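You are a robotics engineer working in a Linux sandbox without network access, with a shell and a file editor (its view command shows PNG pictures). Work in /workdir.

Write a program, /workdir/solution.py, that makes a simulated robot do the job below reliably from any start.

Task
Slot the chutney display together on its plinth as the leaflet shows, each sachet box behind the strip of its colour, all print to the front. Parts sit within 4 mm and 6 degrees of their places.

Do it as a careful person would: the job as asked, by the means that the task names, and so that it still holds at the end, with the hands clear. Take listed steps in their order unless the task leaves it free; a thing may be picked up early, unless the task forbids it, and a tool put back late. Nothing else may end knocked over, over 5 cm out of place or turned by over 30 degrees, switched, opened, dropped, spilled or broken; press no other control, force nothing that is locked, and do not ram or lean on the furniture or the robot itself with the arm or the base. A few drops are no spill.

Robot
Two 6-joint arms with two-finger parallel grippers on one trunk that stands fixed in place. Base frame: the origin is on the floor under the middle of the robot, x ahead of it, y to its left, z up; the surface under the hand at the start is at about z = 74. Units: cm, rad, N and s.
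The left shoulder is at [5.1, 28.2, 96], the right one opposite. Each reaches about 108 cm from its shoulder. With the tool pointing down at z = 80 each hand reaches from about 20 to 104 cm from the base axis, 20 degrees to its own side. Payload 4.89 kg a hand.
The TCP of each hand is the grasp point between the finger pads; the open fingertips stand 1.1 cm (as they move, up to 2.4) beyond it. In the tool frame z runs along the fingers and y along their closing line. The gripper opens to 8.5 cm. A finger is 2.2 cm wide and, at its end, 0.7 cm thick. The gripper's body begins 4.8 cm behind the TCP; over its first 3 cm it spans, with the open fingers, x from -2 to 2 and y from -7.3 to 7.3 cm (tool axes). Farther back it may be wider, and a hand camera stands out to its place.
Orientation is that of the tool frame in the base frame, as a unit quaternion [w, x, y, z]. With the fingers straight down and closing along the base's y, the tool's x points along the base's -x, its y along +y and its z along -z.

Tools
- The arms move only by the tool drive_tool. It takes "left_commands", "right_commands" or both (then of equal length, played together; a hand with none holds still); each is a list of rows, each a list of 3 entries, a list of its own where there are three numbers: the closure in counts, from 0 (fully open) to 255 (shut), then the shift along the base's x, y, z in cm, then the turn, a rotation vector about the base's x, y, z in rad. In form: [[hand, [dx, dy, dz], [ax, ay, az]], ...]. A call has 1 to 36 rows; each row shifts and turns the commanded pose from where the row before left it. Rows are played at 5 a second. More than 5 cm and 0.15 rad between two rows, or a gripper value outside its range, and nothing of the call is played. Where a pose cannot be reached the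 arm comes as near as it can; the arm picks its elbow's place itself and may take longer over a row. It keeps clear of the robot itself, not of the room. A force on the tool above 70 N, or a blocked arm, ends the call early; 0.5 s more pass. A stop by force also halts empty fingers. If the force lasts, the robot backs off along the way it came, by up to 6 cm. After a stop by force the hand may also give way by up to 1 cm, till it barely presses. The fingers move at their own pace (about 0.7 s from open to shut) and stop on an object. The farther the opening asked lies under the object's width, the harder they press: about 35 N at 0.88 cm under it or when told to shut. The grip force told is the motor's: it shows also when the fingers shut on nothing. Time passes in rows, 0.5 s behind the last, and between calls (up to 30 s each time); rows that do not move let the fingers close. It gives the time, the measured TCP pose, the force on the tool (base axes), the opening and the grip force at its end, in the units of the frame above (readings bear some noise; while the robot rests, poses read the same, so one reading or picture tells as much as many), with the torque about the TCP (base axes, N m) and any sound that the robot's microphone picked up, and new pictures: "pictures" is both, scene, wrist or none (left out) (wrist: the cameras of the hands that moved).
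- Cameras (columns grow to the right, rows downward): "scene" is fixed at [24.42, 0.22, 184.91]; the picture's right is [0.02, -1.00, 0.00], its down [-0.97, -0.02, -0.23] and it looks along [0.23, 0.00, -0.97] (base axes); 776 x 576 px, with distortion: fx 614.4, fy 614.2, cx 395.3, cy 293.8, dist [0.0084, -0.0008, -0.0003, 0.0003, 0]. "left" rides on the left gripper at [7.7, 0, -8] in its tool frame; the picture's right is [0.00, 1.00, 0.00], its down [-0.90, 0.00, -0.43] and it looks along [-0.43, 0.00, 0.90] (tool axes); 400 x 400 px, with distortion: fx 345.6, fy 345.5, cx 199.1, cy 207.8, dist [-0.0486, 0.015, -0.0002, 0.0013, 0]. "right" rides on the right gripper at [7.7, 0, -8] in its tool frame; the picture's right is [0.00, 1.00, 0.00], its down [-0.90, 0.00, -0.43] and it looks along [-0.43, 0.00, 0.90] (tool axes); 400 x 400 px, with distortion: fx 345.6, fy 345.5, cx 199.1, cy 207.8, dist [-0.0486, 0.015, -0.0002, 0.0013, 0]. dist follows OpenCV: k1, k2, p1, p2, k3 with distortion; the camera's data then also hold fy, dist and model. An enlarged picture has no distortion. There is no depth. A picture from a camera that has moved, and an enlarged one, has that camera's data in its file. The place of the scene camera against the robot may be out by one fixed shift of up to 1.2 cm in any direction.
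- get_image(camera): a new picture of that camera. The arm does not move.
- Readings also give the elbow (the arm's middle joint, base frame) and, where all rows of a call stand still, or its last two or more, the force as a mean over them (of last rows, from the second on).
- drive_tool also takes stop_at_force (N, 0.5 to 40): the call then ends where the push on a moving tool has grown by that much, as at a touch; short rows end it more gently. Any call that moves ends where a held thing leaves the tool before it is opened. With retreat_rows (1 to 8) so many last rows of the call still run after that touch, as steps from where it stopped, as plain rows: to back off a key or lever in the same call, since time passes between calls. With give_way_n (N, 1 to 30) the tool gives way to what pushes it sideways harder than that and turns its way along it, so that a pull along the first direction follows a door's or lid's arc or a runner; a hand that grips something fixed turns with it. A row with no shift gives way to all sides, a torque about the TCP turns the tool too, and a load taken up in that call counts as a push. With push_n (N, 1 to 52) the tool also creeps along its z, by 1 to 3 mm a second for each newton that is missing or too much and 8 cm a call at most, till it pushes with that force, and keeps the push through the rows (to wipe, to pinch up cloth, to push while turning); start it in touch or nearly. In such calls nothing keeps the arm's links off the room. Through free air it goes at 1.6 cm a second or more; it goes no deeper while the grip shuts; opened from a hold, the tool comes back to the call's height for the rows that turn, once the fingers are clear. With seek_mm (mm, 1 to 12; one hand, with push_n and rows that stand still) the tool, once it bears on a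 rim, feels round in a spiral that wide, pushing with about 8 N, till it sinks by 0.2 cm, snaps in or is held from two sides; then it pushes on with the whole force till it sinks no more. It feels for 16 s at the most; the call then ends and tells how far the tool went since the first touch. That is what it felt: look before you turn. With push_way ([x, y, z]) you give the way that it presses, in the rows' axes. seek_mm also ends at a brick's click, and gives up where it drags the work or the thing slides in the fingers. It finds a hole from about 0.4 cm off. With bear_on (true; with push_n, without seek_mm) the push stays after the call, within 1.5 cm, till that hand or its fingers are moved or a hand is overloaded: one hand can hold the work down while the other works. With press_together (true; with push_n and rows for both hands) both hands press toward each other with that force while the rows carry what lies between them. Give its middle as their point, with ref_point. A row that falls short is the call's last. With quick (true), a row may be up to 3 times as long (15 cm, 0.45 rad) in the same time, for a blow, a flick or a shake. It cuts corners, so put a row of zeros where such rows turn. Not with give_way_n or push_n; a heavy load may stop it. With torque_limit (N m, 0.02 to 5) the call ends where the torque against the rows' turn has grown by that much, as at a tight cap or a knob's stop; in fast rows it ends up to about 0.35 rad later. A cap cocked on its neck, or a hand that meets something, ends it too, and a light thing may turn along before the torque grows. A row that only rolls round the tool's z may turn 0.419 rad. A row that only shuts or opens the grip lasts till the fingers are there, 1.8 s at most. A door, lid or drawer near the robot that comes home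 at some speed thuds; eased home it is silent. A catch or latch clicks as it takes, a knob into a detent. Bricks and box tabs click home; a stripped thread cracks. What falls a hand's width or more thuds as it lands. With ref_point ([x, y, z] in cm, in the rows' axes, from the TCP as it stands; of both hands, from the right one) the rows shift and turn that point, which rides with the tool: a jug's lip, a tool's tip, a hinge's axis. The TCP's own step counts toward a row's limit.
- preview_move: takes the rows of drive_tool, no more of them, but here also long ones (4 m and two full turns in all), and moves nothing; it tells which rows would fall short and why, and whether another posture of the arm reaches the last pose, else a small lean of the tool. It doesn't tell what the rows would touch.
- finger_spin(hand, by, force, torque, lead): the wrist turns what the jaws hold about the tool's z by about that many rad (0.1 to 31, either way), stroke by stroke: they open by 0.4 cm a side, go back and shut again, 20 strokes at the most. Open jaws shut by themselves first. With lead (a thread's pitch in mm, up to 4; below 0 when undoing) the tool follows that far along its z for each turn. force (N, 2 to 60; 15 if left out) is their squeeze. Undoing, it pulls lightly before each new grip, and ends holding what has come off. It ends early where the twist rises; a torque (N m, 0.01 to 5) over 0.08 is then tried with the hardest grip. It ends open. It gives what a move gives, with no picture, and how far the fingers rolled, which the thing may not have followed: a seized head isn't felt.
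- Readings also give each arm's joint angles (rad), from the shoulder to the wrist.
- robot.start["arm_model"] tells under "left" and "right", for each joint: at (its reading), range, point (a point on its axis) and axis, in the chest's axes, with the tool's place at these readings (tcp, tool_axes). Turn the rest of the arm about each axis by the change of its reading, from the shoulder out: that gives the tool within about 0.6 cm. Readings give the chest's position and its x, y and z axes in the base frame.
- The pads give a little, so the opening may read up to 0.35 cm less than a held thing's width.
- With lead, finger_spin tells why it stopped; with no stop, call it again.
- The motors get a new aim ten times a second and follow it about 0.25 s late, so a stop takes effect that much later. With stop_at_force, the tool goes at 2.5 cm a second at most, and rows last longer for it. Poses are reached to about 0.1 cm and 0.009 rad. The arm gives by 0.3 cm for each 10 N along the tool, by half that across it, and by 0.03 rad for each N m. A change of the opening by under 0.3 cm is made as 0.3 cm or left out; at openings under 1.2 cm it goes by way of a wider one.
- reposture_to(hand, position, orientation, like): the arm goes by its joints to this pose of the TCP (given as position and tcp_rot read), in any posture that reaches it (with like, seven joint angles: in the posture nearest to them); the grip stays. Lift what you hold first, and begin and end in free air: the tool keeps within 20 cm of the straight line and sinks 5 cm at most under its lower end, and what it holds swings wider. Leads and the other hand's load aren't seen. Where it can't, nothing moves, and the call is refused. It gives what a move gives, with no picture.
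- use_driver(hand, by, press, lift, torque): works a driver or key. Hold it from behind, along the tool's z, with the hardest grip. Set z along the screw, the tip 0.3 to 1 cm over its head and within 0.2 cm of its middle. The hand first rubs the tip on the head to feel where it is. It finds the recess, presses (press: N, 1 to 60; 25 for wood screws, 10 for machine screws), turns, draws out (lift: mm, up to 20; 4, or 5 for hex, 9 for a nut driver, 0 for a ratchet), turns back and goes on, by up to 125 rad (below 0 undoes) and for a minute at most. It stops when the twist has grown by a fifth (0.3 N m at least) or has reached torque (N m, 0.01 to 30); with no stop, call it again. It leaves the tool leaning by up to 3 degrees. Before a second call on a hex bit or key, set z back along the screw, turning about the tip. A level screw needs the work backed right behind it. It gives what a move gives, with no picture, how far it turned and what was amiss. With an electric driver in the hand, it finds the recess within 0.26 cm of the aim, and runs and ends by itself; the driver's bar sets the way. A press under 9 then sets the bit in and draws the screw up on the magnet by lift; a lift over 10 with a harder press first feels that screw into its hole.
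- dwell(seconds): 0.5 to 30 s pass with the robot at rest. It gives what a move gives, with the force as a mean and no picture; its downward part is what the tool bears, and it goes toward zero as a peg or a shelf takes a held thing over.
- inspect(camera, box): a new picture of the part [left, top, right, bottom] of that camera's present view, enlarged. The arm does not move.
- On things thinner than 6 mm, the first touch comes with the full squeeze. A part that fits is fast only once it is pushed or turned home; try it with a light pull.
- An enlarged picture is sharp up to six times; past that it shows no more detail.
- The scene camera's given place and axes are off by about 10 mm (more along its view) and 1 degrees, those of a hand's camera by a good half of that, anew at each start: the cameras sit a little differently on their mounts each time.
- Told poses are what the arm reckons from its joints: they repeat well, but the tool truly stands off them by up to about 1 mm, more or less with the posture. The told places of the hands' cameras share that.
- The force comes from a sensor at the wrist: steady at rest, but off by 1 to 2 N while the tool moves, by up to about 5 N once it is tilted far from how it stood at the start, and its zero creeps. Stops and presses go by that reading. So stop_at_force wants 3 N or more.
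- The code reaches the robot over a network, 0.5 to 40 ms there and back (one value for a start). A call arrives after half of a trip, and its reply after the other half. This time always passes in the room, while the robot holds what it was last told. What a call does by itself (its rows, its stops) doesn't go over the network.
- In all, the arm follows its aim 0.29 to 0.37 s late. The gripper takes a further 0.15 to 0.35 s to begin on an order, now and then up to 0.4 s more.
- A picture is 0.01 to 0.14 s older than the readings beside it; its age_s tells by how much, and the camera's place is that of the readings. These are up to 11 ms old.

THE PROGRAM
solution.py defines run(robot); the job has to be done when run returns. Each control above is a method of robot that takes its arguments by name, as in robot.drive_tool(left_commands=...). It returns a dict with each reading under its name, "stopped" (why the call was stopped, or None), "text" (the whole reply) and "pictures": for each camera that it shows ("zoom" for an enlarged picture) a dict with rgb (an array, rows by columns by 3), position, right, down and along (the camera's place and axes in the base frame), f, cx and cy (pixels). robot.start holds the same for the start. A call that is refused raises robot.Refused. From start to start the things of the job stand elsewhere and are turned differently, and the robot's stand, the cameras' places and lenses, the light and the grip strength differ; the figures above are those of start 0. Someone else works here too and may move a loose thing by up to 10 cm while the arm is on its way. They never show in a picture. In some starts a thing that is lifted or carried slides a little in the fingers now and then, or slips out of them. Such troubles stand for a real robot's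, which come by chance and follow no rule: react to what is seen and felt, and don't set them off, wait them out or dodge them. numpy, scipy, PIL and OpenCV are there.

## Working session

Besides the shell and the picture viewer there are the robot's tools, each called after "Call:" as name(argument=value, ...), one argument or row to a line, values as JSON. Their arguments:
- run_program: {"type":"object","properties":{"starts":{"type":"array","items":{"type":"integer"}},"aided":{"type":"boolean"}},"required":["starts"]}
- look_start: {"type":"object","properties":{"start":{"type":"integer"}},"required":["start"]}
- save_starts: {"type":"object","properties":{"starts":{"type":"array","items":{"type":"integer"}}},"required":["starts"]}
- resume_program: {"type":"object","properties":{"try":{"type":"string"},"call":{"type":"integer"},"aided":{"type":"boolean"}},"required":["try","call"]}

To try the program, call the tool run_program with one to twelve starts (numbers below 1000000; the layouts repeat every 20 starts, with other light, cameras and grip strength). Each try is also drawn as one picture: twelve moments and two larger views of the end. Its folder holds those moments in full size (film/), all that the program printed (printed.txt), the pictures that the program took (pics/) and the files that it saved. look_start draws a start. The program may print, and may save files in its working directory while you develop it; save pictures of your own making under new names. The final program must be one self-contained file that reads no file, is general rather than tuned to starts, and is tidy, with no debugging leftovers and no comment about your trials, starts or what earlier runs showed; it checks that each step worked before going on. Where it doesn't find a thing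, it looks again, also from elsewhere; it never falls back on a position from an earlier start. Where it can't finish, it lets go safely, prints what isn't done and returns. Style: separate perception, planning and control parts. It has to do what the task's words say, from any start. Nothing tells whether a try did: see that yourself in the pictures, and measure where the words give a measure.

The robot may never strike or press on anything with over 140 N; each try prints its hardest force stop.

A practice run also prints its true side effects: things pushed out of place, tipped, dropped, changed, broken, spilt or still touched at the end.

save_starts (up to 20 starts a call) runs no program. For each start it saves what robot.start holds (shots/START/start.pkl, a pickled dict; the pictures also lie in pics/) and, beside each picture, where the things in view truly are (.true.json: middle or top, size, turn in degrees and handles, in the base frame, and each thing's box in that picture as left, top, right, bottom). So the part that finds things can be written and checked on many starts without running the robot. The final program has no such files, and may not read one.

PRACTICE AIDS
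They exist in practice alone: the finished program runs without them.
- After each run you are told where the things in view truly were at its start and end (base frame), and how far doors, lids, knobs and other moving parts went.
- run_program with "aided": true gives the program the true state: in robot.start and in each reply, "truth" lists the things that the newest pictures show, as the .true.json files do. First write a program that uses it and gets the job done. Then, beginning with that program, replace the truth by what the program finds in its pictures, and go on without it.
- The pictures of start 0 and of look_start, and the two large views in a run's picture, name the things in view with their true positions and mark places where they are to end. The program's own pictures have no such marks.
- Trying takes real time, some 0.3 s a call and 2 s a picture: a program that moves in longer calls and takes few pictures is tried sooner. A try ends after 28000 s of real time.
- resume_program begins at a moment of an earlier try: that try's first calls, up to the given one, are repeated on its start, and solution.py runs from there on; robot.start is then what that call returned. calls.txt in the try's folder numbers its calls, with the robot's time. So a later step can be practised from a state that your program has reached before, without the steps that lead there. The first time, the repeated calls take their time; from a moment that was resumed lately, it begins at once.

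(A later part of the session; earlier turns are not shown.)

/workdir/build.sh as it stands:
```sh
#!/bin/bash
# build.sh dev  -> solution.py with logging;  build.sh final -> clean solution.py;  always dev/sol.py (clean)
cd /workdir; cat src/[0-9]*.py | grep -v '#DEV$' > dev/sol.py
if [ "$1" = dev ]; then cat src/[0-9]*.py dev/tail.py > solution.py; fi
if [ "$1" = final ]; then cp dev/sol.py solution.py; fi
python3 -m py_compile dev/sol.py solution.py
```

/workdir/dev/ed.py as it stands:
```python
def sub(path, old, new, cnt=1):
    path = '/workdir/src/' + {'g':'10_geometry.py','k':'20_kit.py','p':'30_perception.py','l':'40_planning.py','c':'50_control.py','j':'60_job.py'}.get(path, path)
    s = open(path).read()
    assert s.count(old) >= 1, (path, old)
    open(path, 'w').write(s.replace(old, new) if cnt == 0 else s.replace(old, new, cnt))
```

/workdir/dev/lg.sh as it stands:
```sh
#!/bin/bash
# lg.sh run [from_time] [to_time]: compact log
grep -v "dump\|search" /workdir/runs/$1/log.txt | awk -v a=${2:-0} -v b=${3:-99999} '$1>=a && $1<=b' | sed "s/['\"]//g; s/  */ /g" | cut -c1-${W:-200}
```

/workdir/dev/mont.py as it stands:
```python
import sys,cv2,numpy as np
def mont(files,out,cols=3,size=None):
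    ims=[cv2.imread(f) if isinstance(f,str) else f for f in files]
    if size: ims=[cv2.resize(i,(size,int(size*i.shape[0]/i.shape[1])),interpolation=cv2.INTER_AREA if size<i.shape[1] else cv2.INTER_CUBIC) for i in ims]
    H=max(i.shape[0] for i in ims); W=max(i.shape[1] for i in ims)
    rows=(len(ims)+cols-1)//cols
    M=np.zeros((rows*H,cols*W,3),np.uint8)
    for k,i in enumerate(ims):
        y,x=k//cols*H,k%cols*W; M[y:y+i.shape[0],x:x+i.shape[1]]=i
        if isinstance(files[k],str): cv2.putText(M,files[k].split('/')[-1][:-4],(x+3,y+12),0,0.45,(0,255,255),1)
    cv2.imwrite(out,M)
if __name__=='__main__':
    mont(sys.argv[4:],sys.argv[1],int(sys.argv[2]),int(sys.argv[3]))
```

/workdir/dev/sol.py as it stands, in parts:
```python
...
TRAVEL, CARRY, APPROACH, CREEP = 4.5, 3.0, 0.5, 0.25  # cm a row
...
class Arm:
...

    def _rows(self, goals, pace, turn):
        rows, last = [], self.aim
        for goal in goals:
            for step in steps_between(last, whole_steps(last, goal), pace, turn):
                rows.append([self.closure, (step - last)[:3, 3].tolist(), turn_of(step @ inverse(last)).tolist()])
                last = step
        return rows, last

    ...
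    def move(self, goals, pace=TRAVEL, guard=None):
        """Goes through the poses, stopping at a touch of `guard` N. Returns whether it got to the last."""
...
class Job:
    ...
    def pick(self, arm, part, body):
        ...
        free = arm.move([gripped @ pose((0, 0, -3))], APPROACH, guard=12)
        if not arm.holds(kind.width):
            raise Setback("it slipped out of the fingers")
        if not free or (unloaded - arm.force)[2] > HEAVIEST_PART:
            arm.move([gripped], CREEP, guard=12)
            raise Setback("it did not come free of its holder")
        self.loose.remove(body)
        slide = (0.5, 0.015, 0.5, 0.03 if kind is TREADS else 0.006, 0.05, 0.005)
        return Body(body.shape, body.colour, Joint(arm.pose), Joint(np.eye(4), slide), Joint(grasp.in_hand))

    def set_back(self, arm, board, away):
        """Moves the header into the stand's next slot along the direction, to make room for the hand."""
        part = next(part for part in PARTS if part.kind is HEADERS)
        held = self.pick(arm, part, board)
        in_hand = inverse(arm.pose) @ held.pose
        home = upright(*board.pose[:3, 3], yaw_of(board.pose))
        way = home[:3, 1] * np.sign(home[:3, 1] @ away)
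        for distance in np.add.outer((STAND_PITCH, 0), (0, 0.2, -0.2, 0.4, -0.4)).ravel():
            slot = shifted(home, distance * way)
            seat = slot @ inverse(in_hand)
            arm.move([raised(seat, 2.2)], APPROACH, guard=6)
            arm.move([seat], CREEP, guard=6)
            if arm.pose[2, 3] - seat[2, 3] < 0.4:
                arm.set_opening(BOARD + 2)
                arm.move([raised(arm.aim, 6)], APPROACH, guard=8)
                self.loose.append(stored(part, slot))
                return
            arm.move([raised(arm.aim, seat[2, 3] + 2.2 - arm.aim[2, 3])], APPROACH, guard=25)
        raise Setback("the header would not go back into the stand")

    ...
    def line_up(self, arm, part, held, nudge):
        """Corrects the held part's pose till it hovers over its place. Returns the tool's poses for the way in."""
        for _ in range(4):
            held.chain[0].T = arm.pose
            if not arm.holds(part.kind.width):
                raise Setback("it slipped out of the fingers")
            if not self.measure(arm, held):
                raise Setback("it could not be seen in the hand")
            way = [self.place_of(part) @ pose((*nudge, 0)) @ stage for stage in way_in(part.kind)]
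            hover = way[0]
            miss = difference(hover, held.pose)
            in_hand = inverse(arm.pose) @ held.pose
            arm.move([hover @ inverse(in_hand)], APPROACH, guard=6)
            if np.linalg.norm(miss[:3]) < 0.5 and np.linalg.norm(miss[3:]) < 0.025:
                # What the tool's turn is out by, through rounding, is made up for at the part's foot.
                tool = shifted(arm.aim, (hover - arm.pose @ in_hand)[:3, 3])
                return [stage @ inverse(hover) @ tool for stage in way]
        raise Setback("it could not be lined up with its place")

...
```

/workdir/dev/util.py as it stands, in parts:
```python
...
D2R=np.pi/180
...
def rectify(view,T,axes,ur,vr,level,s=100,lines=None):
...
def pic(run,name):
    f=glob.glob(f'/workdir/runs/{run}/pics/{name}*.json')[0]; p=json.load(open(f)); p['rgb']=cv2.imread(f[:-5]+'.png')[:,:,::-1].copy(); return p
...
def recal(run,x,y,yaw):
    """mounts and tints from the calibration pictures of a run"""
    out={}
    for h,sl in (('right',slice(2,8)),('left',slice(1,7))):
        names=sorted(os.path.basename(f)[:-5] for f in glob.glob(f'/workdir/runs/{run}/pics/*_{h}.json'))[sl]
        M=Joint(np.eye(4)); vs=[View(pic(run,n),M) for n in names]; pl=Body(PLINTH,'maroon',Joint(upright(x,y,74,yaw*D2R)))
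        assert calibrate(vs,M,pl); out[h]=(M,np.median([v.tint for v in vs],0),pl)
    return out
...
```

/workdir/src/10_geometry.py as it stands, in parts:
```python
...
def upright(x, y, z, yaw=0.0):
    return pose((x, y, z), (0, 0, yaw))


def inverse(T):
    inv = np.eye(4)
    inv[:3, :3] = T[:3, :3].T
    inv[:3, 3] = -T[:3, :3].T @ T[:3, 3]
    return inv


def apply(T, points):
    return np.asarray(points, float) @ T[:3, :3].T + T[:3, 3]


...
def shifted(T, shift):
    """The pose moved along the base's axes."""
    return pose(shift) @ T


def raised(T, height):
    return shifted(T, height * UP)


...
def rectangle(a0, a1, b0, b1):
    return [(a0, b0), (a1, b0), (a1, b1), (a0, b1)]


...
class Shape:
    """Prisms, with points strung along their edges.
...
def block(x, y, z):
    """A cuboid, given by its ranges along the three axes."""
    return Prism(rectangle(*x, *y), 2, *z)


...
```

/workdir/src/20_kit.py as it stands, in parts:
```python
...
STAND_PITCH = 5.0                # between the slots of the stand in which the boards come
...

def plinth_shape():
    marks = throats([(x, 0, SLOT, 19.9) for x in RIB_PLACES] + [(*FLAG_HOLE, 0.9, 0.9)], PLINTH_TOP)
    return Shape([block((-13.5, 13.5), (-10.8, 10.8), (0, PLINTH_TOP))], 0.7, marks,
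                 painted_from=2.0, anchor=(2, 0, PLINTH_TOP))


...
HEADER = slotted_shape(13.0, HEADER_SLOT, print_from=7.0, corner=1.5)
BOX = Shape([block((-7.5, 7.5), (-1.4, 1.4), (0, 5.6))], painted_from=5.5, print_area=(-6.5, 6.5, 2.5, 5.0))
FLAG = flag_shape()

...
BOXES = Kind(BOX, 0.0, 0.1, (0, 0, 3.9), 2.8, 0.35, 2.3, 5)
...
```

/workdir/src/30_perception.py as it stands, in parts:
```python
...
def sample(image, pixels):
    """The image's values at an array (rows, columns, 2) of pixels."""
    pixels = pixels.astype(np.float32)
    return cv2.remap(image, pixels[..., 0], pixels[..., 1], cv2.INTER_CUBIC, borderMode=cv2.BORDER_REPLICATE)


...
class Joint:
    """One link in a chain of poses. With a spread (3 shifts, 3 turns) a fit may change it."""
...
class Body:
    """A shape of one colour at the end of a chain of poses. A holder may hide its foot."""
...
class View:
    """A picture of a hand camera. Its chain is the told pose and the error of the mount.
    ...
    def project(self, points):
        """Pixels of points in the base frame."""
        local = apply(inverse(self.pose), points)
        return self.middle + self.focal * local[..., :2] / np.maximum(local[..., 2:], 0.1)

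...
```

```bash
cd /workdir; grep "ERR" runs/018_start2/log.txt | awk '{$2="";print}' | sed 's/  */ /g' | cut -c1-110 | head -60 | paste - - | cut -c1-220; W=200 dev/lg.sh 018_start2 720 900 | grep -v "display\|hypoth" | head -40
```

```text
116 0.99 cover 0.98 ERR rel [-0.06 0.09 -0.12] yaw -0.1 tilt 3 plinth [-0.1 -0.1 0.09]	124 0.95 cover 0.97 ERR rel [-0.07 0.02 -0.13] yaw -0.1 tilt 0 plinth [-0.1 -0.12 0.07]
131 0.96 cover 1.00 ERR rel [-0.12 0.04 -0.17] yaw 0.0 tilt 0 plinth [-0.1 -0.14 0.08]	162 0.95 cover 1.00 ERR rel [-0.09 0. -0.11] yaw -0.2 tilt 3 plinth [-0.07 -0.11 0. ]
169 0.94 cover 1.00 ERR rel [-0.16 0.05 -0.16] yaw -0.3 tilt 0 plinth [-0.1 -0.14 0.02]	176 0.94 cover 1.00 ERR rel [-0.08 0.07 -0.04] yaw 0.0 tilt 0 plinth [-0.08 -0.14 0.01]
208 0.91 cover 1.00 ERR rel [-0.07 0.02 -0.07] yaw 0.2 tilt 7 plinth [-0.09 -0.07 -0.01]	210 0.93 cover 1.00 ERR rel [-0.09 -0. -0.08] yaw 0.2 tilt 2 plinth [-0.07 -0.07 -0.03]
218 0.92 cover 1.00 ERR rel [-0.03 0.09 -0.11] yaw 0.2 tilt 0 plinth [-0.1 -0.09 -0.01]	224 0.91 cover 1.00 ERR rel [-0.07 0.09 -0. ] yaw 0.1 tilt 0 plinth [-0.09 -0.11 0.02]
259 0.85 cover 0.95 ERR rel [-0.04 -0.01 -0.07] yaw -0.1 tilt 6 plinth [-0.02 -0.01 -0.04]	261 0.86 cover 0.99 ERR rel [-0.08 -0.02 -0.02] yaw -0.1 tilt 0 plinth [-0.04 -0.03 -0.02]
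266 0.87 cover 0.98 ERR rel [-0.01 0.03 -0.12] yaw -0.1 tilt 0 plinth [-0.04 -0.03 -0. ]	271 0.85 cover 0.98 ERR rel [ 0.01 0.02 -0.1 ] yaw -0.0 tilt 0 plinth [-0.07 0. -0.02]
308 0.80 cover 1.00 ERR rel [-0.11 0.01 -0.08] yaw -0.0 tilt 4 plinth [-0.01 -0.06 0.02]	309 0.81 cover 1.00 ERR rel [-0.11 0.06 -0.15] yaw 0.2 tilt 1 plinth [-0.05 -0.06 0.04]
315 0.82 cover 1.00 ERR rel [-0.09 0.01 -0.11] yaw 0.1 tilt 1 plinth [-0.05 -0.01 0.03]	319 0.79 cover 1.00 ERR rel [-0.08 0.05 -0.1 ] yaw 0.2 tilt 0 plinth [-0.04 -0.08 0.01]
356 0.78 cover 1.00 ERR rel [-0.12 0.05 -0.08] yaw -0.7 tilt 0 plinth [-0.08 -0.04 0. ]	362 0.78 cover 1.00 ERR rel [-0.12 0.11 -0.11] yaw -0.1 tilt 0 plinth [-0.09 -0.07 0.02]
367 0.76 cover 1.00 ERR rel [-0.1 0.06 0.01] yaw -0.1 tilt 0 plinth [-0.08 -0.05 0.01]	400 0.87 cover 1.00 ERR rel [-0.12 0.02 -0.12] yaw 0.2 tilt 0 plinth [-0.02 -0.03 0.03]
409 0.88 cover 0.99 ERR rel [-0.01 0.07 -0.02] yaw 0.1 tilt 0 plinth [-0.03 -0.07 -0.04]	414 0.88 cover 1.00 ERR rel [-0.03 0.08 -0.05] yaw 0.1 tilt 0 plinth [ 0. -0.1 -0.03]
478 0.90 cover 1.00 ERR rel [-0.05 0.06 -0.04] yaw 0.1 tilt 0 plinth [-0.02 -0.06 0.02]	487 0.89 cover 0.97 ERR rel [-0.07 0.02 -0.01] yaw 0.1 tilt 0 plinth [-0.01 -0.05 0. ]
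492 0.88 cover 0.99 ERR rel [-0.08 0.02 -0.05] yaw 0.1 tilt 0 plinth [ 0.02 -0.09 -0.02]	527 0.86 cover 0.99 ERR rel [-0.04 0.04 -0.1 ] yaw 0.2 tilt 0 plinth [-0.04 -0.1 -0.01]
536 0.89 cover 0.99 ERR rel [-0.14 0.06 -0.05] yaw 0.1 tilt 0 plinth [-0.01 -0.07 0. ]	542 0.89 cover 0.93 ERR rel [-0.07 0.05 -0.1 ] yaw 0.1 tilt 0 plinth [-0.01 -0.08 -0.01]
574 0.82 cover 0.95 ERR rel [-0.07 -0.07 0.15] yaw -0.4 tilt 0 plinth [ 0.07 -0.04 -0.06]	577 0.83 cover 0.95 ERR rel [-0.01 0.01 0.07] yaw -0.9 tilt 1 plinth [ 0.04 -0.03 -0.12]
585 0.84 cover 1.00 ERR rel [-0.29 -0.07 -0.03] yaw 0.6 tilt 0 plinth [ 0.07 -0.04 0.01]	589 0.72 cover 0.95 ERR rel [ 0.04 -0.05 0.05] yaw -1.1 tilt 1 plinth [ 0.08 0.01 -0.11]
597 0.85 cover 1.00 ERR rel [-0.05 -0.03 -0.04] yaw -0.4 tilt 1 plinth [ 0.03 -0.03 -0.03]	604 0.83 cover 1.00 ERR rel [-0.09 0.02 0. ] yaw 0.4 tilt 1 plinth [ 0.06 -0.08 -0.06]
643 0.79 cover 0.95 ERR rel [-0.05 0.13 0.07] yaw -0.2 tilt 0 plinth [-0.05 -0.07 -0.02]	647 0.83 cover 0.95 ERR rel [-0.11 -0.03 0.21] yaw -0.4 tilt 1 plinth [ 0.01 -0.14 0.01]
655 0.85 cover 0.95 ERR rel [-0.11 -0.01 -0.2 ] yaw 0.1 tilt 0 plinth [-0.04 -0.12 0.01]	660 0.84 cover 0.95 ERR rel [ 0.09 0.14 -0. ] yaw 0.0 tilt 0 plinth [-0.09 -0.15 -0. ]
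668 0.85 cover 0.95 ERR rel [-0.15 -0.02 -0.29] yaw -1.0 tilt 0 plinth [-0.06 -0.13 0.01]	673 0.85 cover 0.95 ERR rel [-0.08 -0.05 0.12] yaw 0.1 tilt 0 plinth [-0.01 -0.13 -0.01]
682 0.86 cover 1.00 ERR rel [-0.15 0.06 -0.09] yaw 0.3 tilt 0 plinth [-0.08 -0.18 0.03]	689 0.85 cover 0.99 ERR rel [-0.15 -0. -0.02] yaw 0.3 tilt 0 plinth [-0.08 -0.17 0.01]
724 0.79 cover 0.78 ERR rel [-0.1 -0.01 0.23] yaw -0.5 tilt 0 plinth [ 0.02 -0.13 -0.07]	732 0.81 cover 1.00 ERR rel [-0.13 -0.04 -0.35] yaw 0.3 tilt 0 plinth [-0.04 -0.14 -0.06]
737 0.78 cover 0.74 ERR rel [-0.26 0.05 -0.09] yaw -0.1 tilt 0 plinth [ 0.05 -0.16 -0.05]	748 0.78 cover 1.00 ERR rel [-0.18 0.03 0.03] yaw -1.0 tilt 0 plinth [-0.02 -0.06 -0.06]
756 0.82 cover 1.00 ERR rel [-0.05 0.05 -0.33] yaw -0.6 tilt 0 plinth [-0.04 -0.12 -0.1 ]	761 0.79 cover 1.00 ERR rel [ 0.01 -0.05 0.22] yaw -1.1 tilt 0 plinth [ 0.01 -0.14 -0.14]
765 0.77 cover 0.89 ERR rel [-0.04 0.02 0.06] yaw -1.2 tilt 3 plinth [-0.05 -0.11 -0.02]	768 0.75 cover 0.74 ERR rel [-0.35 -0.07 0.01] yaw 0.1 tilt 0 plinth [ 0.06 -0.12 -0.04]
779 0.75 cover 0.95 ERR rel [-0.15 -0.03 0.01] yaw -1.0 tilt 0 plinth [-0. -0.1 -0.05]	788 0.79 cover 1.00 ERR rel [-0.07 -0. -0.35] yaw -0.6 tilt 0 plinth [ 0.01 -0.12 -0.04]
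793 0.79 cover 0.91 ERR rel [-0.06 -0.01 0.05] yaw -0.9 tilt 0 plinth [ 0.01 -0.13 -0.08]	802 0.81 cover 1.00 ERR rel [-0.11 0.05 -0.28] yaw -0.7 tilt 0 plinth [-0.03 -0.12 -0.1 ]
 724 support [0.69/74, 0.75/43, 0.84/125, 0.68/15] slip [ 0.01 0.04 -0.30 | 0.13 1.03 0.50] plinth [-0.06 0.09 -0.08 | 0.00 0.01 0.03] view [-0.02 -0.10 -0.06 | -
 724 line up purple box [ 0.13 -0.07 0.39 | 0.41 -0.87 -0.51] ribs [-0.03 0. ]
 732 right stopped: stopped in row 13 (right hand): the force on the tool changed by as mu [66.16, -6.31, 96.03] [1.4, 1.1, 0.3] 2.65
 732 lowered purple box 0.26 [1.4, 1.1, 0.3] [-0.18, 0.2, 0.01]
 732 support [0.57/44, 0.94/50, 0.83/126, 0.82/14] slip [ 0.09 0.02 0.24 | -0.21 -0.70 0.10] plinth [ 0.02 -0.06 0.01 | 0.01 0.00 -0.02] view [-0.03 -0.12 -0.08 | -
 737 support [0.70/74, 0.82/45, 0.85/126, 0.61/14] slip [-0.11 0.06 -0.47 | -0.09 2.22 0.54] plinth [ 0.01 0.09 0.01 | 0.01 0.01 0.03] view [ 0.01 -0.05 -0.05 | -
 737 line up purple box [-0.02 -0.01 0.07 | 0.08 -1.34 -0.14] ribs [-0.03 -0. ]
 745 right stopped: stopped in row 13 (right hand): the force on the tool changed by as mu [66.13, -6.35, 96.0] [1.1, 1.0, 0.4] 2.65
 745 lowered purple box 0.38 [1.1, 1.0, 0.4] [-0.06, 0.15, 0.0]
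 748 support [0.69/74, 0.70/40, 0.86/128, 0.68/13] slip [-0.12 0.03 -0.12 | 0.06 1.44 0.54] plinth [-0.09 -0.08 -0.01 | 0.01 0.01 -0.02] view [ 0.01 -0.17 -0.12 | -
 748 line up purple box [-0.19 0.09 -0.32 | 0.40 0.51 -0.04] ribs [ 0. -0.01]
 756 lowered purple box 0.03 [0.6, 0.6, 2.6] [-0.07, 0.14, 0.0]
 756 support [0.70/52, 0.89/47, 0.86/131, 0.71/12] slip [ 0.17 0.02 0.23 | -0.03 0.01 0.07] plinth [ 0.06 -0.02 -0.05 | 0.00 -0.00 -0.00] view [-0.06 -0.16 -0.09 | -
 756 seated? [ 0.26 -0.02 -0.28 | 0.10 1.19 0.35]
 761 support [0.64/68, 0.83/49, 0.87/129, 0.74/14] slip [-0.04 0.04 -0.23 | -0.10 4.11 0.50] plinth [ 0.02 0.06 -0.04 | -0.00 0.00 0.07] view [-0.06 -0.20 0.00 | -
 761 line up purple box [ 0.58 -0.12 0.08 | -0.03 -3.16 -0.15] ribs [-0.04 0.01]
 765 support [0.75/82, 0.58/33, 0.88/130, 0.71/12] slip [ 0.05 0.02 -0.21 | 0.27 1.39 0.61] plinth [-0.03 -0.06 0.12 | 0.01 0.00 -0.01] view [-0.05 -0.08 -0.11 | -
 765 line up purple box [-0.16 0.18 -0.09 | 0.65 2.50 -0.19] ribs [-0.04 -0.02]
 768 support [0.70/74, 0.84/46, 0.85/126, 0.59/13] slip [-0.05 0.05 -0.41 | 0.22 1.66 0.37] plinth [-0.00 0.11 -0.02 | 0.01 0.00 -0.09] view [ 0.01 -0.03 -0.06 | -
 768 line up purple box [-0.04 -0.09 0.16 | 0.52 -0.63 0.08] ribs [-0.02 -0.01]
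 777 right stopped: stopped in row 13 (right hand): the force on the tool changed by as mu [66.16, -6.24, 96.01] [1.4, 0.6, 0.1] 2.65
 777 lowered purple box 0.31 [1.4, 0.6, 0.1] [-0.08, 0.21, 0.0]
 779 support [0.70/76, 0.74/42, 0.83/123, 0.65/13] slip [-0.00 0.02 -0.16 | 0.27 0.90 0.42] plinth [-0.01 -0.07 -0.01 | 0.00 0.01 0.04] view [-0.04 -0.13 -0.07 | -
 779 line up purple box [-0.11 0.25 -0.24 | 0.47 0.21 -0.01] ribs [-0.02 -0.01]
 788 lowered purple box 0.03 [1.1, 0.1, 0.5] [0.0, 0.2, 0.01]
 788 support [0.60/43, 0.98/52, 0.85/129, 0.74/14] slip [ 0.14 0.03 0.16 | -0.22 -0.96 0.04] plinth [ 0.02 0.02 0.01 | 0.01 -0.00 -0.01] view [-0.06 -0.12 -0.05 | -
 793 support [0.72/78, 0.73/37, 0.88/130, 0.68/15] slip [ 0.05 0.03 -0.20 | 0.22 0.52 0.33] plinth [ 0.00 -0.01 -0.03 | -0.00 0.00 -0.01] view [-0.04 -0.11 -0.04 | -
 793 line up purple box [-0.05 -0.39 -0.00 | 0.54 -0.13 0.10] ribs [-0.04 0. ]
 802 right stopped: stopped in row 14 (right hand): the force on the tool changed by as mu [66.26, -6.32, 95.99] [0.9, 0.7, 0.2] 2.65
 802 lowered purple box 0.12 [0.9, 0.7, 0.2] [-0.05, 0.1, 0.0]
 802 support [0.61/47, 0.85/45, 0.87/132, 0.76/13] slip [ 0.12 0.01 0.17 | -0.11 -0.27 0.13] plinth [-0.01 -0.04 -0.02 | -0.00 -0.00 0.01] view [-0.02 -0.16 -0.10 | -
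 802 seated? [ 0.03 0.17 -0.23 | -0.12 0.48 0.30]
 807 SETBACK purple box it would not go into its place
```

```bash
cd /workdir && W=200 dev/lg.sh 018_start0 430 480 | head -30; echo; W=200 dev/lg.sh 018_start0 590 700; grep dump runs/018_start0/log.txt | tail -2; grep dump runs/018_start2/log.txt | tail -12 | tr '\n' ';'
```

```text
 433 left stopped: stopped in row 6 (left hand): the force on the tool changed by as much [62.41, 39.12, 87.97] [1.1, -0.5, 0.5] 0.49
 433 set back 5.4 1.44 [ 1.1 -0.5 0.5]
 438 left stopped: stopped in row 6 (left hand): the force on the tool changed by as much [61.59, 39.01, 87.96] [0.3, -1.4, -0.1] 0.49
 438 set back 4.6 1.43 [ 0.3 -1.4 -0.1]
 445 set back 0.0 0.09 [ 0.8 -0.3 -0.7]
 458 support [0.98/107/1.00, 0.96/133/1.00]
 458 inspect green [52.26 37.31 77.42] yaw -79.8 tilt 0.4 True 2 2
 458 print (0.28095238095238095, np.True_)
 458 SETBACK green strip no grasp of it has room and is in reach
 460 support [0.97/63/1.00, 0.97/133/1.00]
 460 inspect red [57.66 38.16 80.92] yaw -79.9 tilt 4.4 True 2 2
 460 print (0.2015873015873016, np.True_)
 466 support [0.98/64/1.00, 0.91/58/0.93, 0.97/133/1.00, 1.00/59/0.99]
 466 grasp red [57.58 38.13 80.92] yaw -79.9 tilt 4.4 opening 2.7 room 5.19 [-79.89 -0.8 4.33]
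 472 gripped 0.49 32.9 [0.8, 0.0, -0.5]
 474 lifted True [-0.1 -0.4 -0.5] 0.49
 480 set back 5.0 0.04 [ 0.8 -0.4 -1.1]

 593 gripped 2.64 7.1 [0.3, 0.0, 1.3]
 595 lifted True [ 0.3 0.6 -2.6] 2.61
 604 hypotheses [0.67 0.52 0.52 0.52 0.31 0.34]
 604 support [0.69/73, 0.63/22, 0.94/177, 0.91/21] slip [ 0.06 -0.01 -0.08 | 0.44 0.50 0.07] plinth [ 0.00 0.06 0.17 | 0.00 0.00 -0.12] view [ 0.10 0.02 -0.08 | 
 604 display 0.91 cover 1.00 ERR rel [-0.03 0.07 0.01] yaw 0.1 tilt 0 plinth [-0.01 -0.05 0. ]
 604 line up orange box [ 0.10 0.06 -0.05 | 0.56 -0.36 0.11] ribs [-0.01 0.03]
 612 right stopped: stopped in row 14 (right hand): the force on the tool changed by as mu [47.46, 4.09, 87.07] [-0.1, -0.2, 0.7] 2.64
 612 lowered orange box -0.01 [-0.1, -0.2, 0.7] [0.0, -0.01, -0.02]
 612 hypotheses [0.65 0.73 0.71 0.71 0.36 0.38]
 612 support [0.62/39, 0.92/33, 0.92/173, 0.05/1] slip [ 0.33 0.01 0.20 | -0.03 -1.20 0.36] plinth [ 0.13 -0.06 0.23 | -0.01 -0.00 -0.00] view [-0.07 0.11 -0.13 | -
 612 display 0.81 cover 1.00 ERR rel [ 0.04 0.09 -0.56] yaw -0.4 tilt 0 plinth [-0.07 -0.19 0.23]
 612 seated? [-0.00 -0.07 -0.51 | -0.39 1.82 -0.35]
 616 hypotheses [0.57 0.59 0.59 0.58 0.32 0.36]
 616 support [0.53/61, 0.80/28, 0.95/178, 0.00/0] slip [ 0.31 0.01 0.14 | 0.36 -1.91 0.65] plinth [-0.10 0.00 -0.08 | -0.00 0.00 -0.01] view [ 0.03 0.07 -0.18 | -
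 616 display 0.92 cover 0.89 ERR rel [ 0.01 -0.02 -0.34] yaw -0.5 tilt 0 plinth [-0.06 -0.08 0.15]
 616 SETBACK orange box it could not be seen in the hand
  612    dump 56 measure
  616    dump 57 measure
  724    dump 73 measure;  732    dump 74 measure;  737    dump 75 measure;  748    dump 76 measure;  756    dump 77 measure;  761    dump 78 measure;  765    dump 79 measure;  768    dump 80 measure;  779    dump 81 measure;  788    dump 82 measure;  793    dump 83 measure;  802    dump 84 measure;
```

```bash
cd /workdir && python3 -c "
import cv2,numpy as np
a=cv2.imread('runs/018_start0/d056.jpg'); b=cv2.imread('runs/018_start2/d073.jpg'); cv2.imwrite('/tmp/z.png',np.vstack([a,b]))"; tail -12 runs/018_start0/calls.txt | cut -c1-100
```

```text
414 604.0 s get_image
415 607.0 s drive_tool
416 608.5 s drive_tool
417 611.9 s drive_tool
418 611.9 s inspect
419 611.9 s get_image
420 616.1 s drive_tool
421 616.1 s inspect
422 616.2 s get_image
423 618.0 s get_image
424 618.0 s get_image
425 618.0 s get_image
```

View /tmp/z.png

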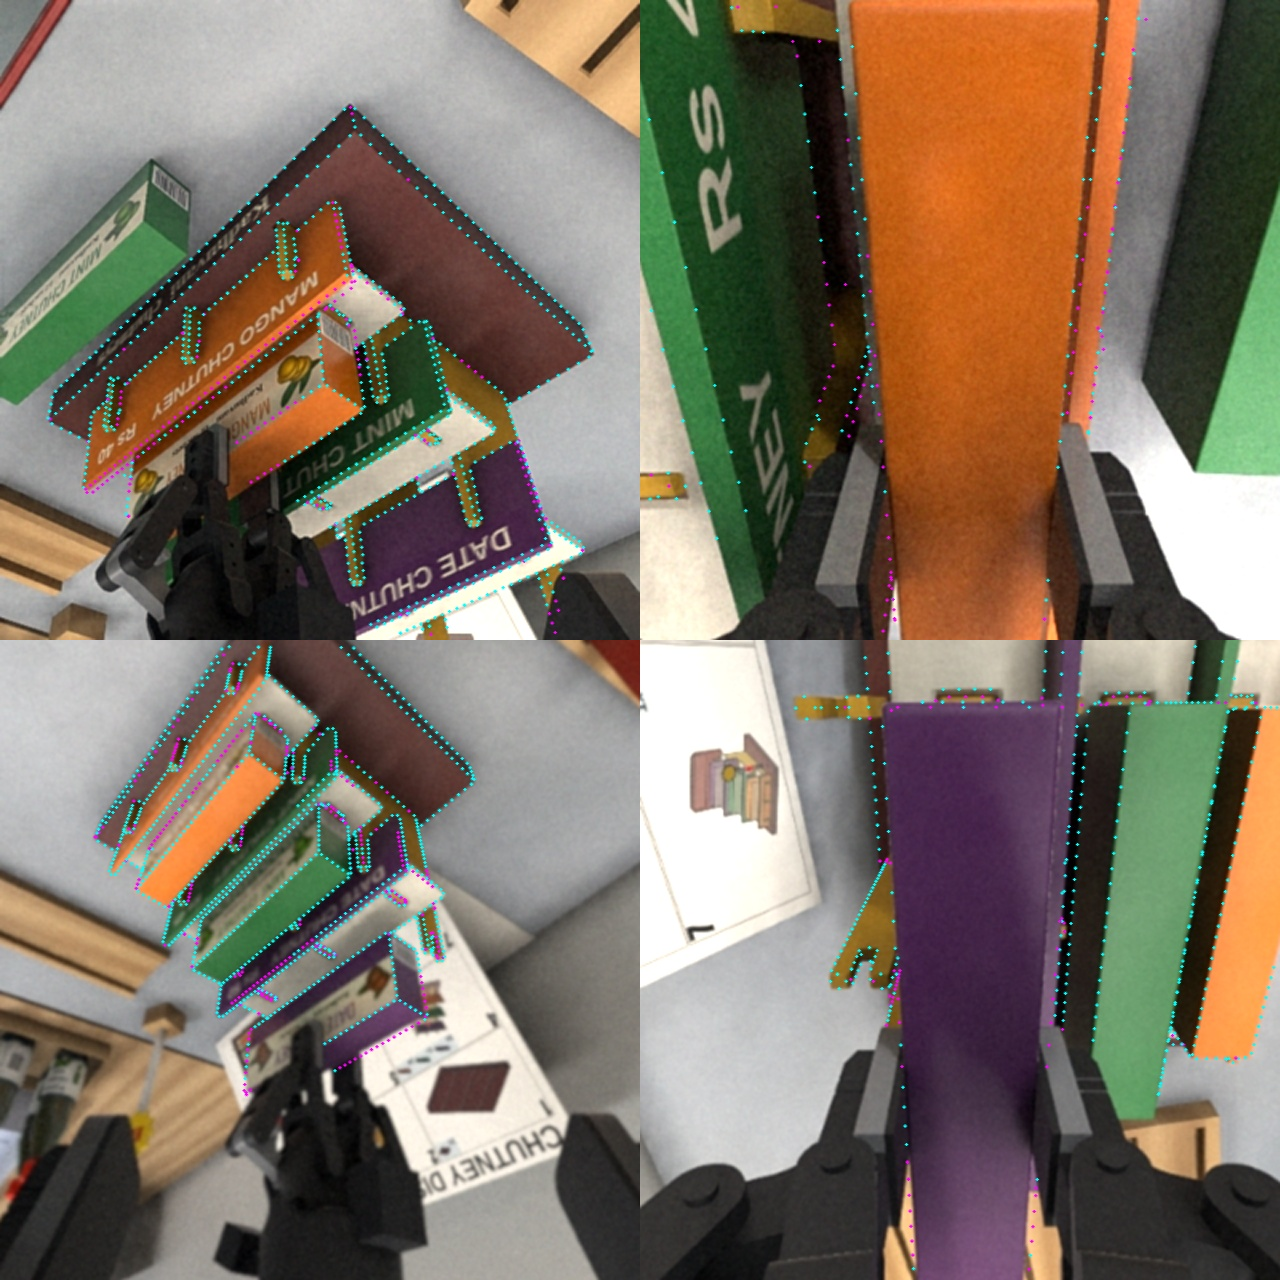

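```bash
cd /workdir/dev && cat > tb.py <<'E'
from util import *
o=recal('018_start0',53.8,4.0,-91)
M,t,pl=o['right']
ims=[]
for name,z in (('419',86.5),('414',None)):
    p=pic('018_start0',name); v=View(p,M,tint=t)
    if z is None: z=86.5+ (p['position'][2]-p0[2])
    p0=p['position']
    T=upright(47.5,4.1,0,-91*D2R)
    im=rectify(v,T,(0,1),(-8,8),(-2.2,2.2),z+0.06,s=90,lines=[np.array(rectangle(-7.5,7.5,-1.4,1.4))]); ims.append(im)
    # width along the box
    for x in (-6,-3,0,3,6):
        y=np.arange(-2,2,0.01); P=apply(T,np.c_[np.full(len(y),x),y,np.full(len(y),z+0.06)])
        prof=np.mean([sample(v.image,v.project(P+d*T[:3,0])[None])[0] for d in np.linspace(-.3,.3,9)],0); g=np.linalg.norm(prof[6:]-prof[:-6],axis=1); yy=y[3:-3]
        a=(yy>-1.55)&(yy<-1.1); b=(yy>1.1)&(yy<1.55)
        print(name,x,'%.2f %.2f'%(yy[a][g[a].argmax()],yy[b][g[b].argmax()]))
cv2.imwrite('/tmp/z.png',np.vstack(ims))
E
python3 tb.py
```

```text
Traceback (most recent call last):
  File "/workdir/dev/tb.py", line 6, in <module>
    p=pic('018_start0',name); v=View(p,M,tint=t)
  File "/workdir/dev/util.py", line 32, in pic
    f=glob.glob(f'/workdir/runs/{run}/pics/{name}*.json')[0]; p=json.load(open(f)); p['rgb']=cv2.imread(f[:-5]+'.png')[:,:,::-1].copy(); return p
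      ~~~~~~~~~~~~~~~~~~~~~~~~~~~~~~~~~~~~~~~~~~~~~~~~~~~^^^
IndexError: list index out of range
```

View /tmp/z.png

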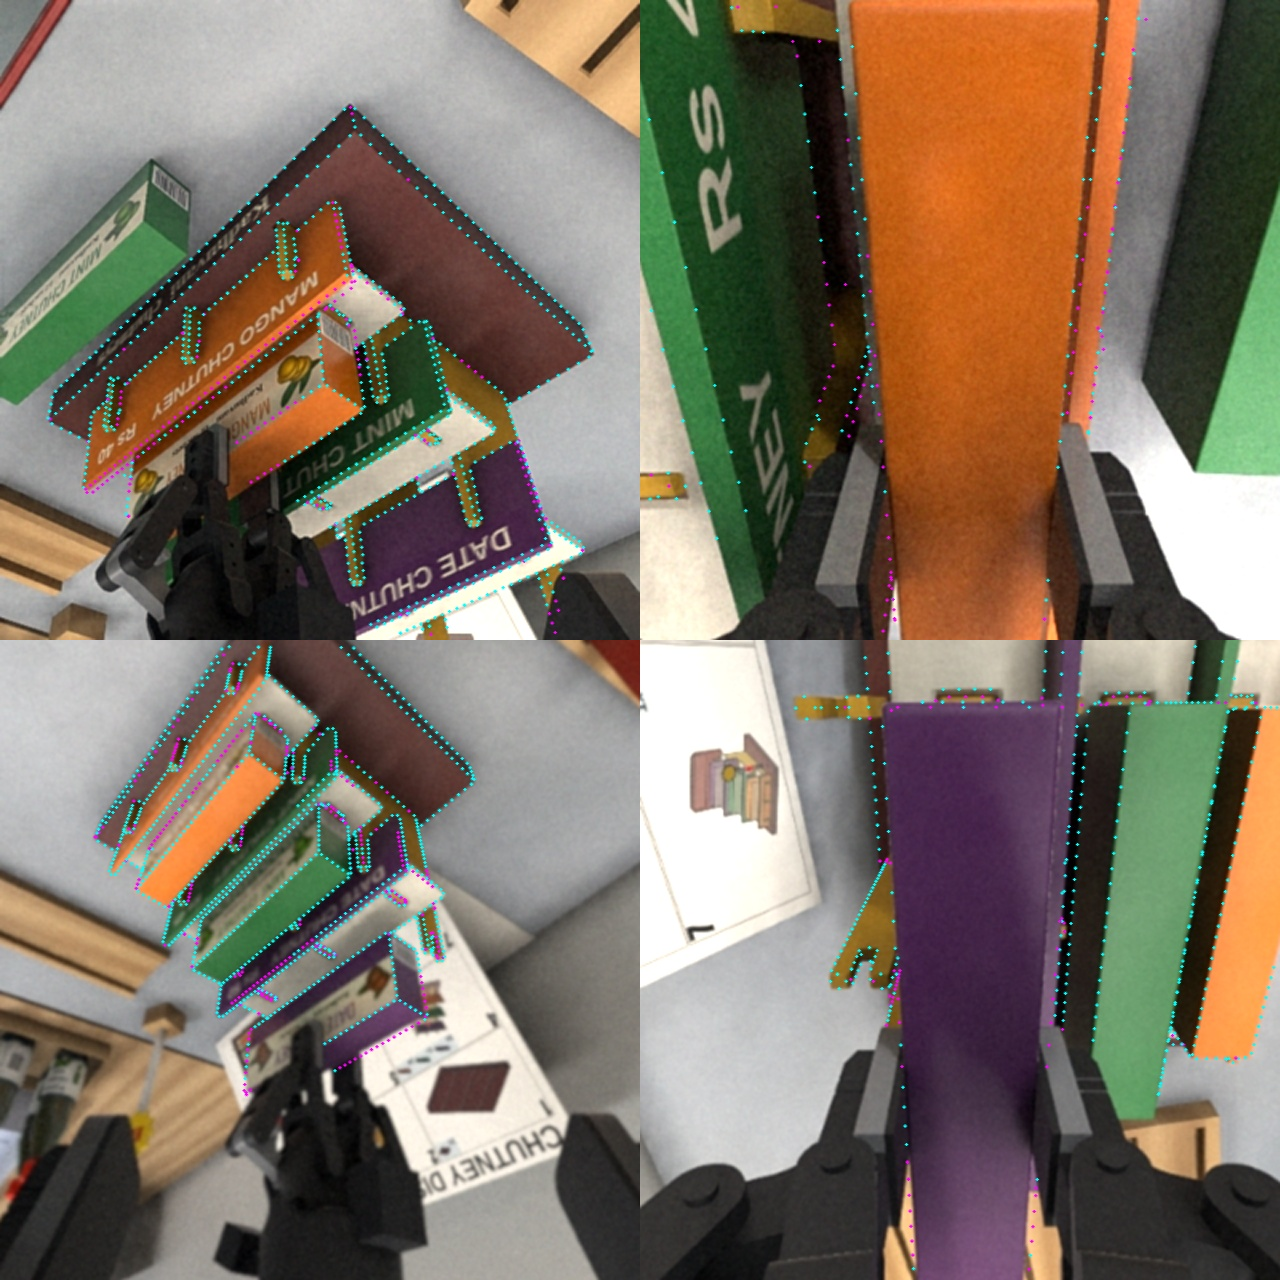

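```bash
cd /workdir/dev && ls ../runs/018_start0/pics/*.png | tail -12 | xargs -n1 basename | tr '\n' ' '; ls ../runs/018_start0/pics | tail -5
```

```text
438_left.png 444_zoom.png 449_right.png 459_zoom.png 460_right.png 464_zoom.png 465_right.png 467_zoom.png 468_right.png 469_scene.png 470_left.png 471_right.png 469_scene.png
470_left.json
470_left.png
471_right.json
471_right.png
```

```bash
cd /workdir/dev && sed -i "s/'419'/'465'/; s/'414'/'460'/" tb.py && python3 tb.py
```

```text
465 -6 -1.55 1.38
465 -3 -1.51 1.46
465 0 -1.33 1.15
465 3 -1.49 1.19
465 6 -1.48 1.21
460 -6 -1.54 1.42
460 -3 -1.36 1.50
460 0 -1.27 1.18
460 3 -1.40 1.25
460 6 -1.31 1.26
```

View /tmp/z.png

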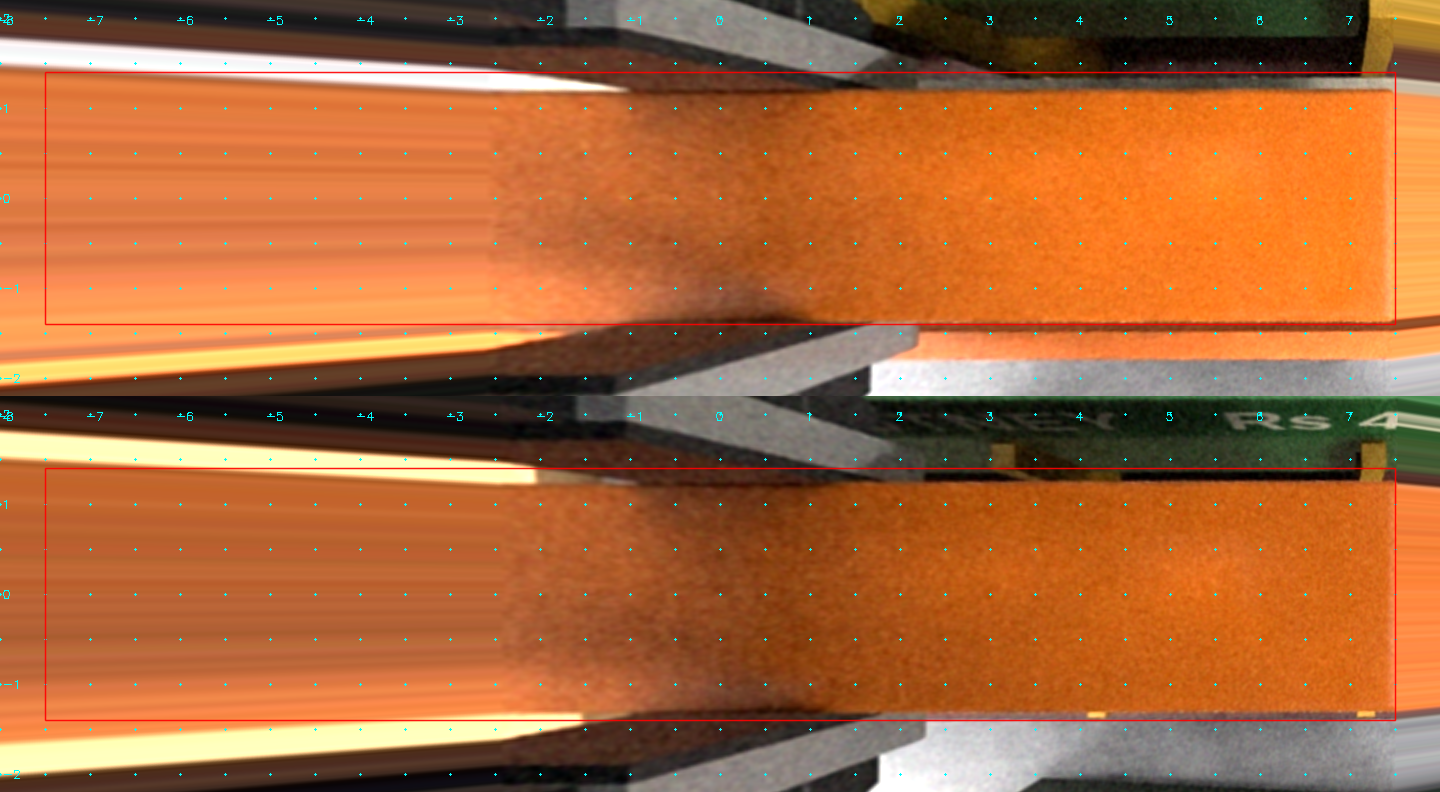

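```bash
cd /workdir && W=200 dev/lg.sh 018_start0 385 432 | head -30; grep -h "set back" runs/01[5-8]*/log.txt | head -20
```

```text
 389 lowered orange strip 0.04 [-0.4, -0.3, 3.5] [0.17, 0.04, 0.03]
 389 support [0.93/114, 0.93/42, 0.86/158, 0.62/15] slip [ 0.09 -0.04 -0.23 | -0.02 0.44 -0.02] plinth [ 0.02 -0.01 -0.01 | -0.00 -0.01 0.02] view [ 0.03 -0.15 0.05 | 
 389 display 0.89 cover 1.00 ERR rel [-0.03 -0.01 -0.02] yaw -0.4 tilt 0 plinth [-0.04 -0.01 -0.15]
 389 seated? [-0.01 -0.02 0.03 | -0.17 0.10 -0.42]
 393 support [0.97/164, 1.00/70, 0.86/160, 0.55/28] slip [-0.02 0.01 0.00 | 0.23 -0.04 -0.42] plinth [ 0.02 -0.05 0.01 | -0.01 -0.01 0.02] view [ 0.06 -0.15 0.01 | 
 393 display 0.89 cover 1.00 ERR rel [-0.05 0. -0.05] yaw -0.4 tilt 0 plinth [-0.09 -0.03 -0.14]
 393 PLACED orange strip [-0.00 0.01 0.00 | 0.23 -0.04 -0.42]
 400 support [1.00/65/1.00, 0.99/136/1.00]
 400 inspect red [57.19 38.2 80.92] yaw 100.2 tilt 0.1 True 2 2
 400 print (0.20555555555555555, np.False_)
 407 support [1.00/65/1.00, 0.93/56/0.92, 0.99/136/1.00, 1.00/59/0.91]
 407 grasp red [57.1 38.15 80.93] yaw -79.8 tilt 0.1 opening 2.7 room 4.62 [-79.81 -0.05 -0.09]
 413 gripped 0.49 33.4 [2.0, 0.2, 0.7]
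 415 lifted True [ 0.5 0. -1. ] 0.49
 420 left stopped: stopped in row 7 (left hand): the force on the tool changed by as much [62.03, 39.08, 87.81] [0.7, -0.4, -0.6] 0.49
 420 set back 5.0 1.28 [ 0.7 -0.4 -0.6]
 424 left stopped: stopped in row 7 (left hand): the force on the tool changed by as much [62.18, 39.08, 87.82] [-0.1, 0.5, -0.6] 0.49
 424 set back 5.2 1.29 [-0.1 0.5 -0.6]
 429 left stopped: stopped in row 6 (left hand): the force on the tool changed by as much [61.87, 38.89, 87.95] [1.1, -0.5, 0.9] 0.49
 429 set back 4.8 1.42 [ 1.1 -0.5 0.9]
  474 set back 5.0 0.10 [ 1.3  0.  -0.2]
  422 set back 5.0 0.05 [ 0.1 -0.6  3.1]
  422 set back 5.0 0.03 [ 0.4 -0.8 -0.9]
  460 set back 5.0 0.06 [ 0.   0.6 -0.2]
  420 set back 5.0 1.28 [ 0.7 -0.4 -0.6]
  424 set back 5.2 1.29 [-0.1  0.5 -0.6]
  429 set back 4.8 1.42 [ 1.1 -0.5  0.9]
  433 set back 5.4 1.44 [ 1.1 -0.5  0.5]
  438 set back 4.6 1.43 [ 0.3 -1.4 -0.1]
  445 set back 0.0 0.09 [ 0.8 -0.3 -0.7]
  480 set back 5.0 0.04 [ 0.8 -0.4 -1.1]
  442 set back 5.0 0.11 [ 0.  -0.1 -0.3]
```

```bash
cd /workdir && python3 - <<'E'
import sys; sys.path.insert(0,'dev')
from ed import sub
sub('k',"""BOX = Shape([block((-7.5, 7.5), (-1.4, 1.4), (0, 5.6))], painted_from=5.5, print_area=(-6.5, 6.5, 2.5, 5.0))
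""","""BOX = box_shape(2.8)
SQUEEZED_BOX = box_shape(2.58)  # the carton gives in the grip
""")
sub('k',"""def plinth_shape():""","""def box_shape(depth):
    carton = block((-7.5, 7.5), (-depth / 2, depth / 2), (0, 5.6))
    return Shape([carton], painted_from=5.5, print_area=(-6.5, 6.5, 2.5, 5.0))


def plinth_shape():""")
sub('j',"""        return Body(body.shape, body.colour, Joint(arm.pose),""","""        shape = SQUEEZED_BOX if kind is BOXES else kind.shape
        return Body(shape, body.colour, Joint(arm.pose),""")
sub('j',"""        for distance in np.add.outer((STAND_PITCH, 0), (0, 0.2, -0.2, 0.4, -0.4)).ravel():
            slot = shifted(home, distance * way)
            seat = slot @ inverse(in_hand)
            arm.move([raised(seat, 2.2)], APPROACH, guard=6)
            arm.move([seat], CREEP, guard=6)
""","""        for distance in np.add.outer((STAND_PITCH, 0), (0, 0.1, -0.1, 0.2, -0.2, 0.3, -0.3)).ravel():
            slot = shifted(home, distance * way)
            arm.move([raised(slot @ inverse(in_hand), 2.2)], APPROACH, guard=6)
            seat = arm.carrying(in_hand, slot)
            arm.move([raised(seat, 2.2), seat], CREEP, guard=part.kind.push)
""")
sub('j',"""                # What the tool's turn is out by, through rounding, is made up for at the part's foot.
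                tool = shifted(arm.aim, (hover - arm.pose @ in_hand)[:3, 3])
""","""                tool = arm.carrying(in_hand, hover)
""")
sub('c',"""    def _rows(self, goals""",'''    def carrying(self, in_hand, goal):
        """The tool pose that brings a held part's foot to the goal's with no further turn."""
        return shifted(self.aim, (goal - self.pose @ in_hand)[:3, 3])

    def _rows(self, goals''')
E
./build.sh dev
```

```text
(no output)
```

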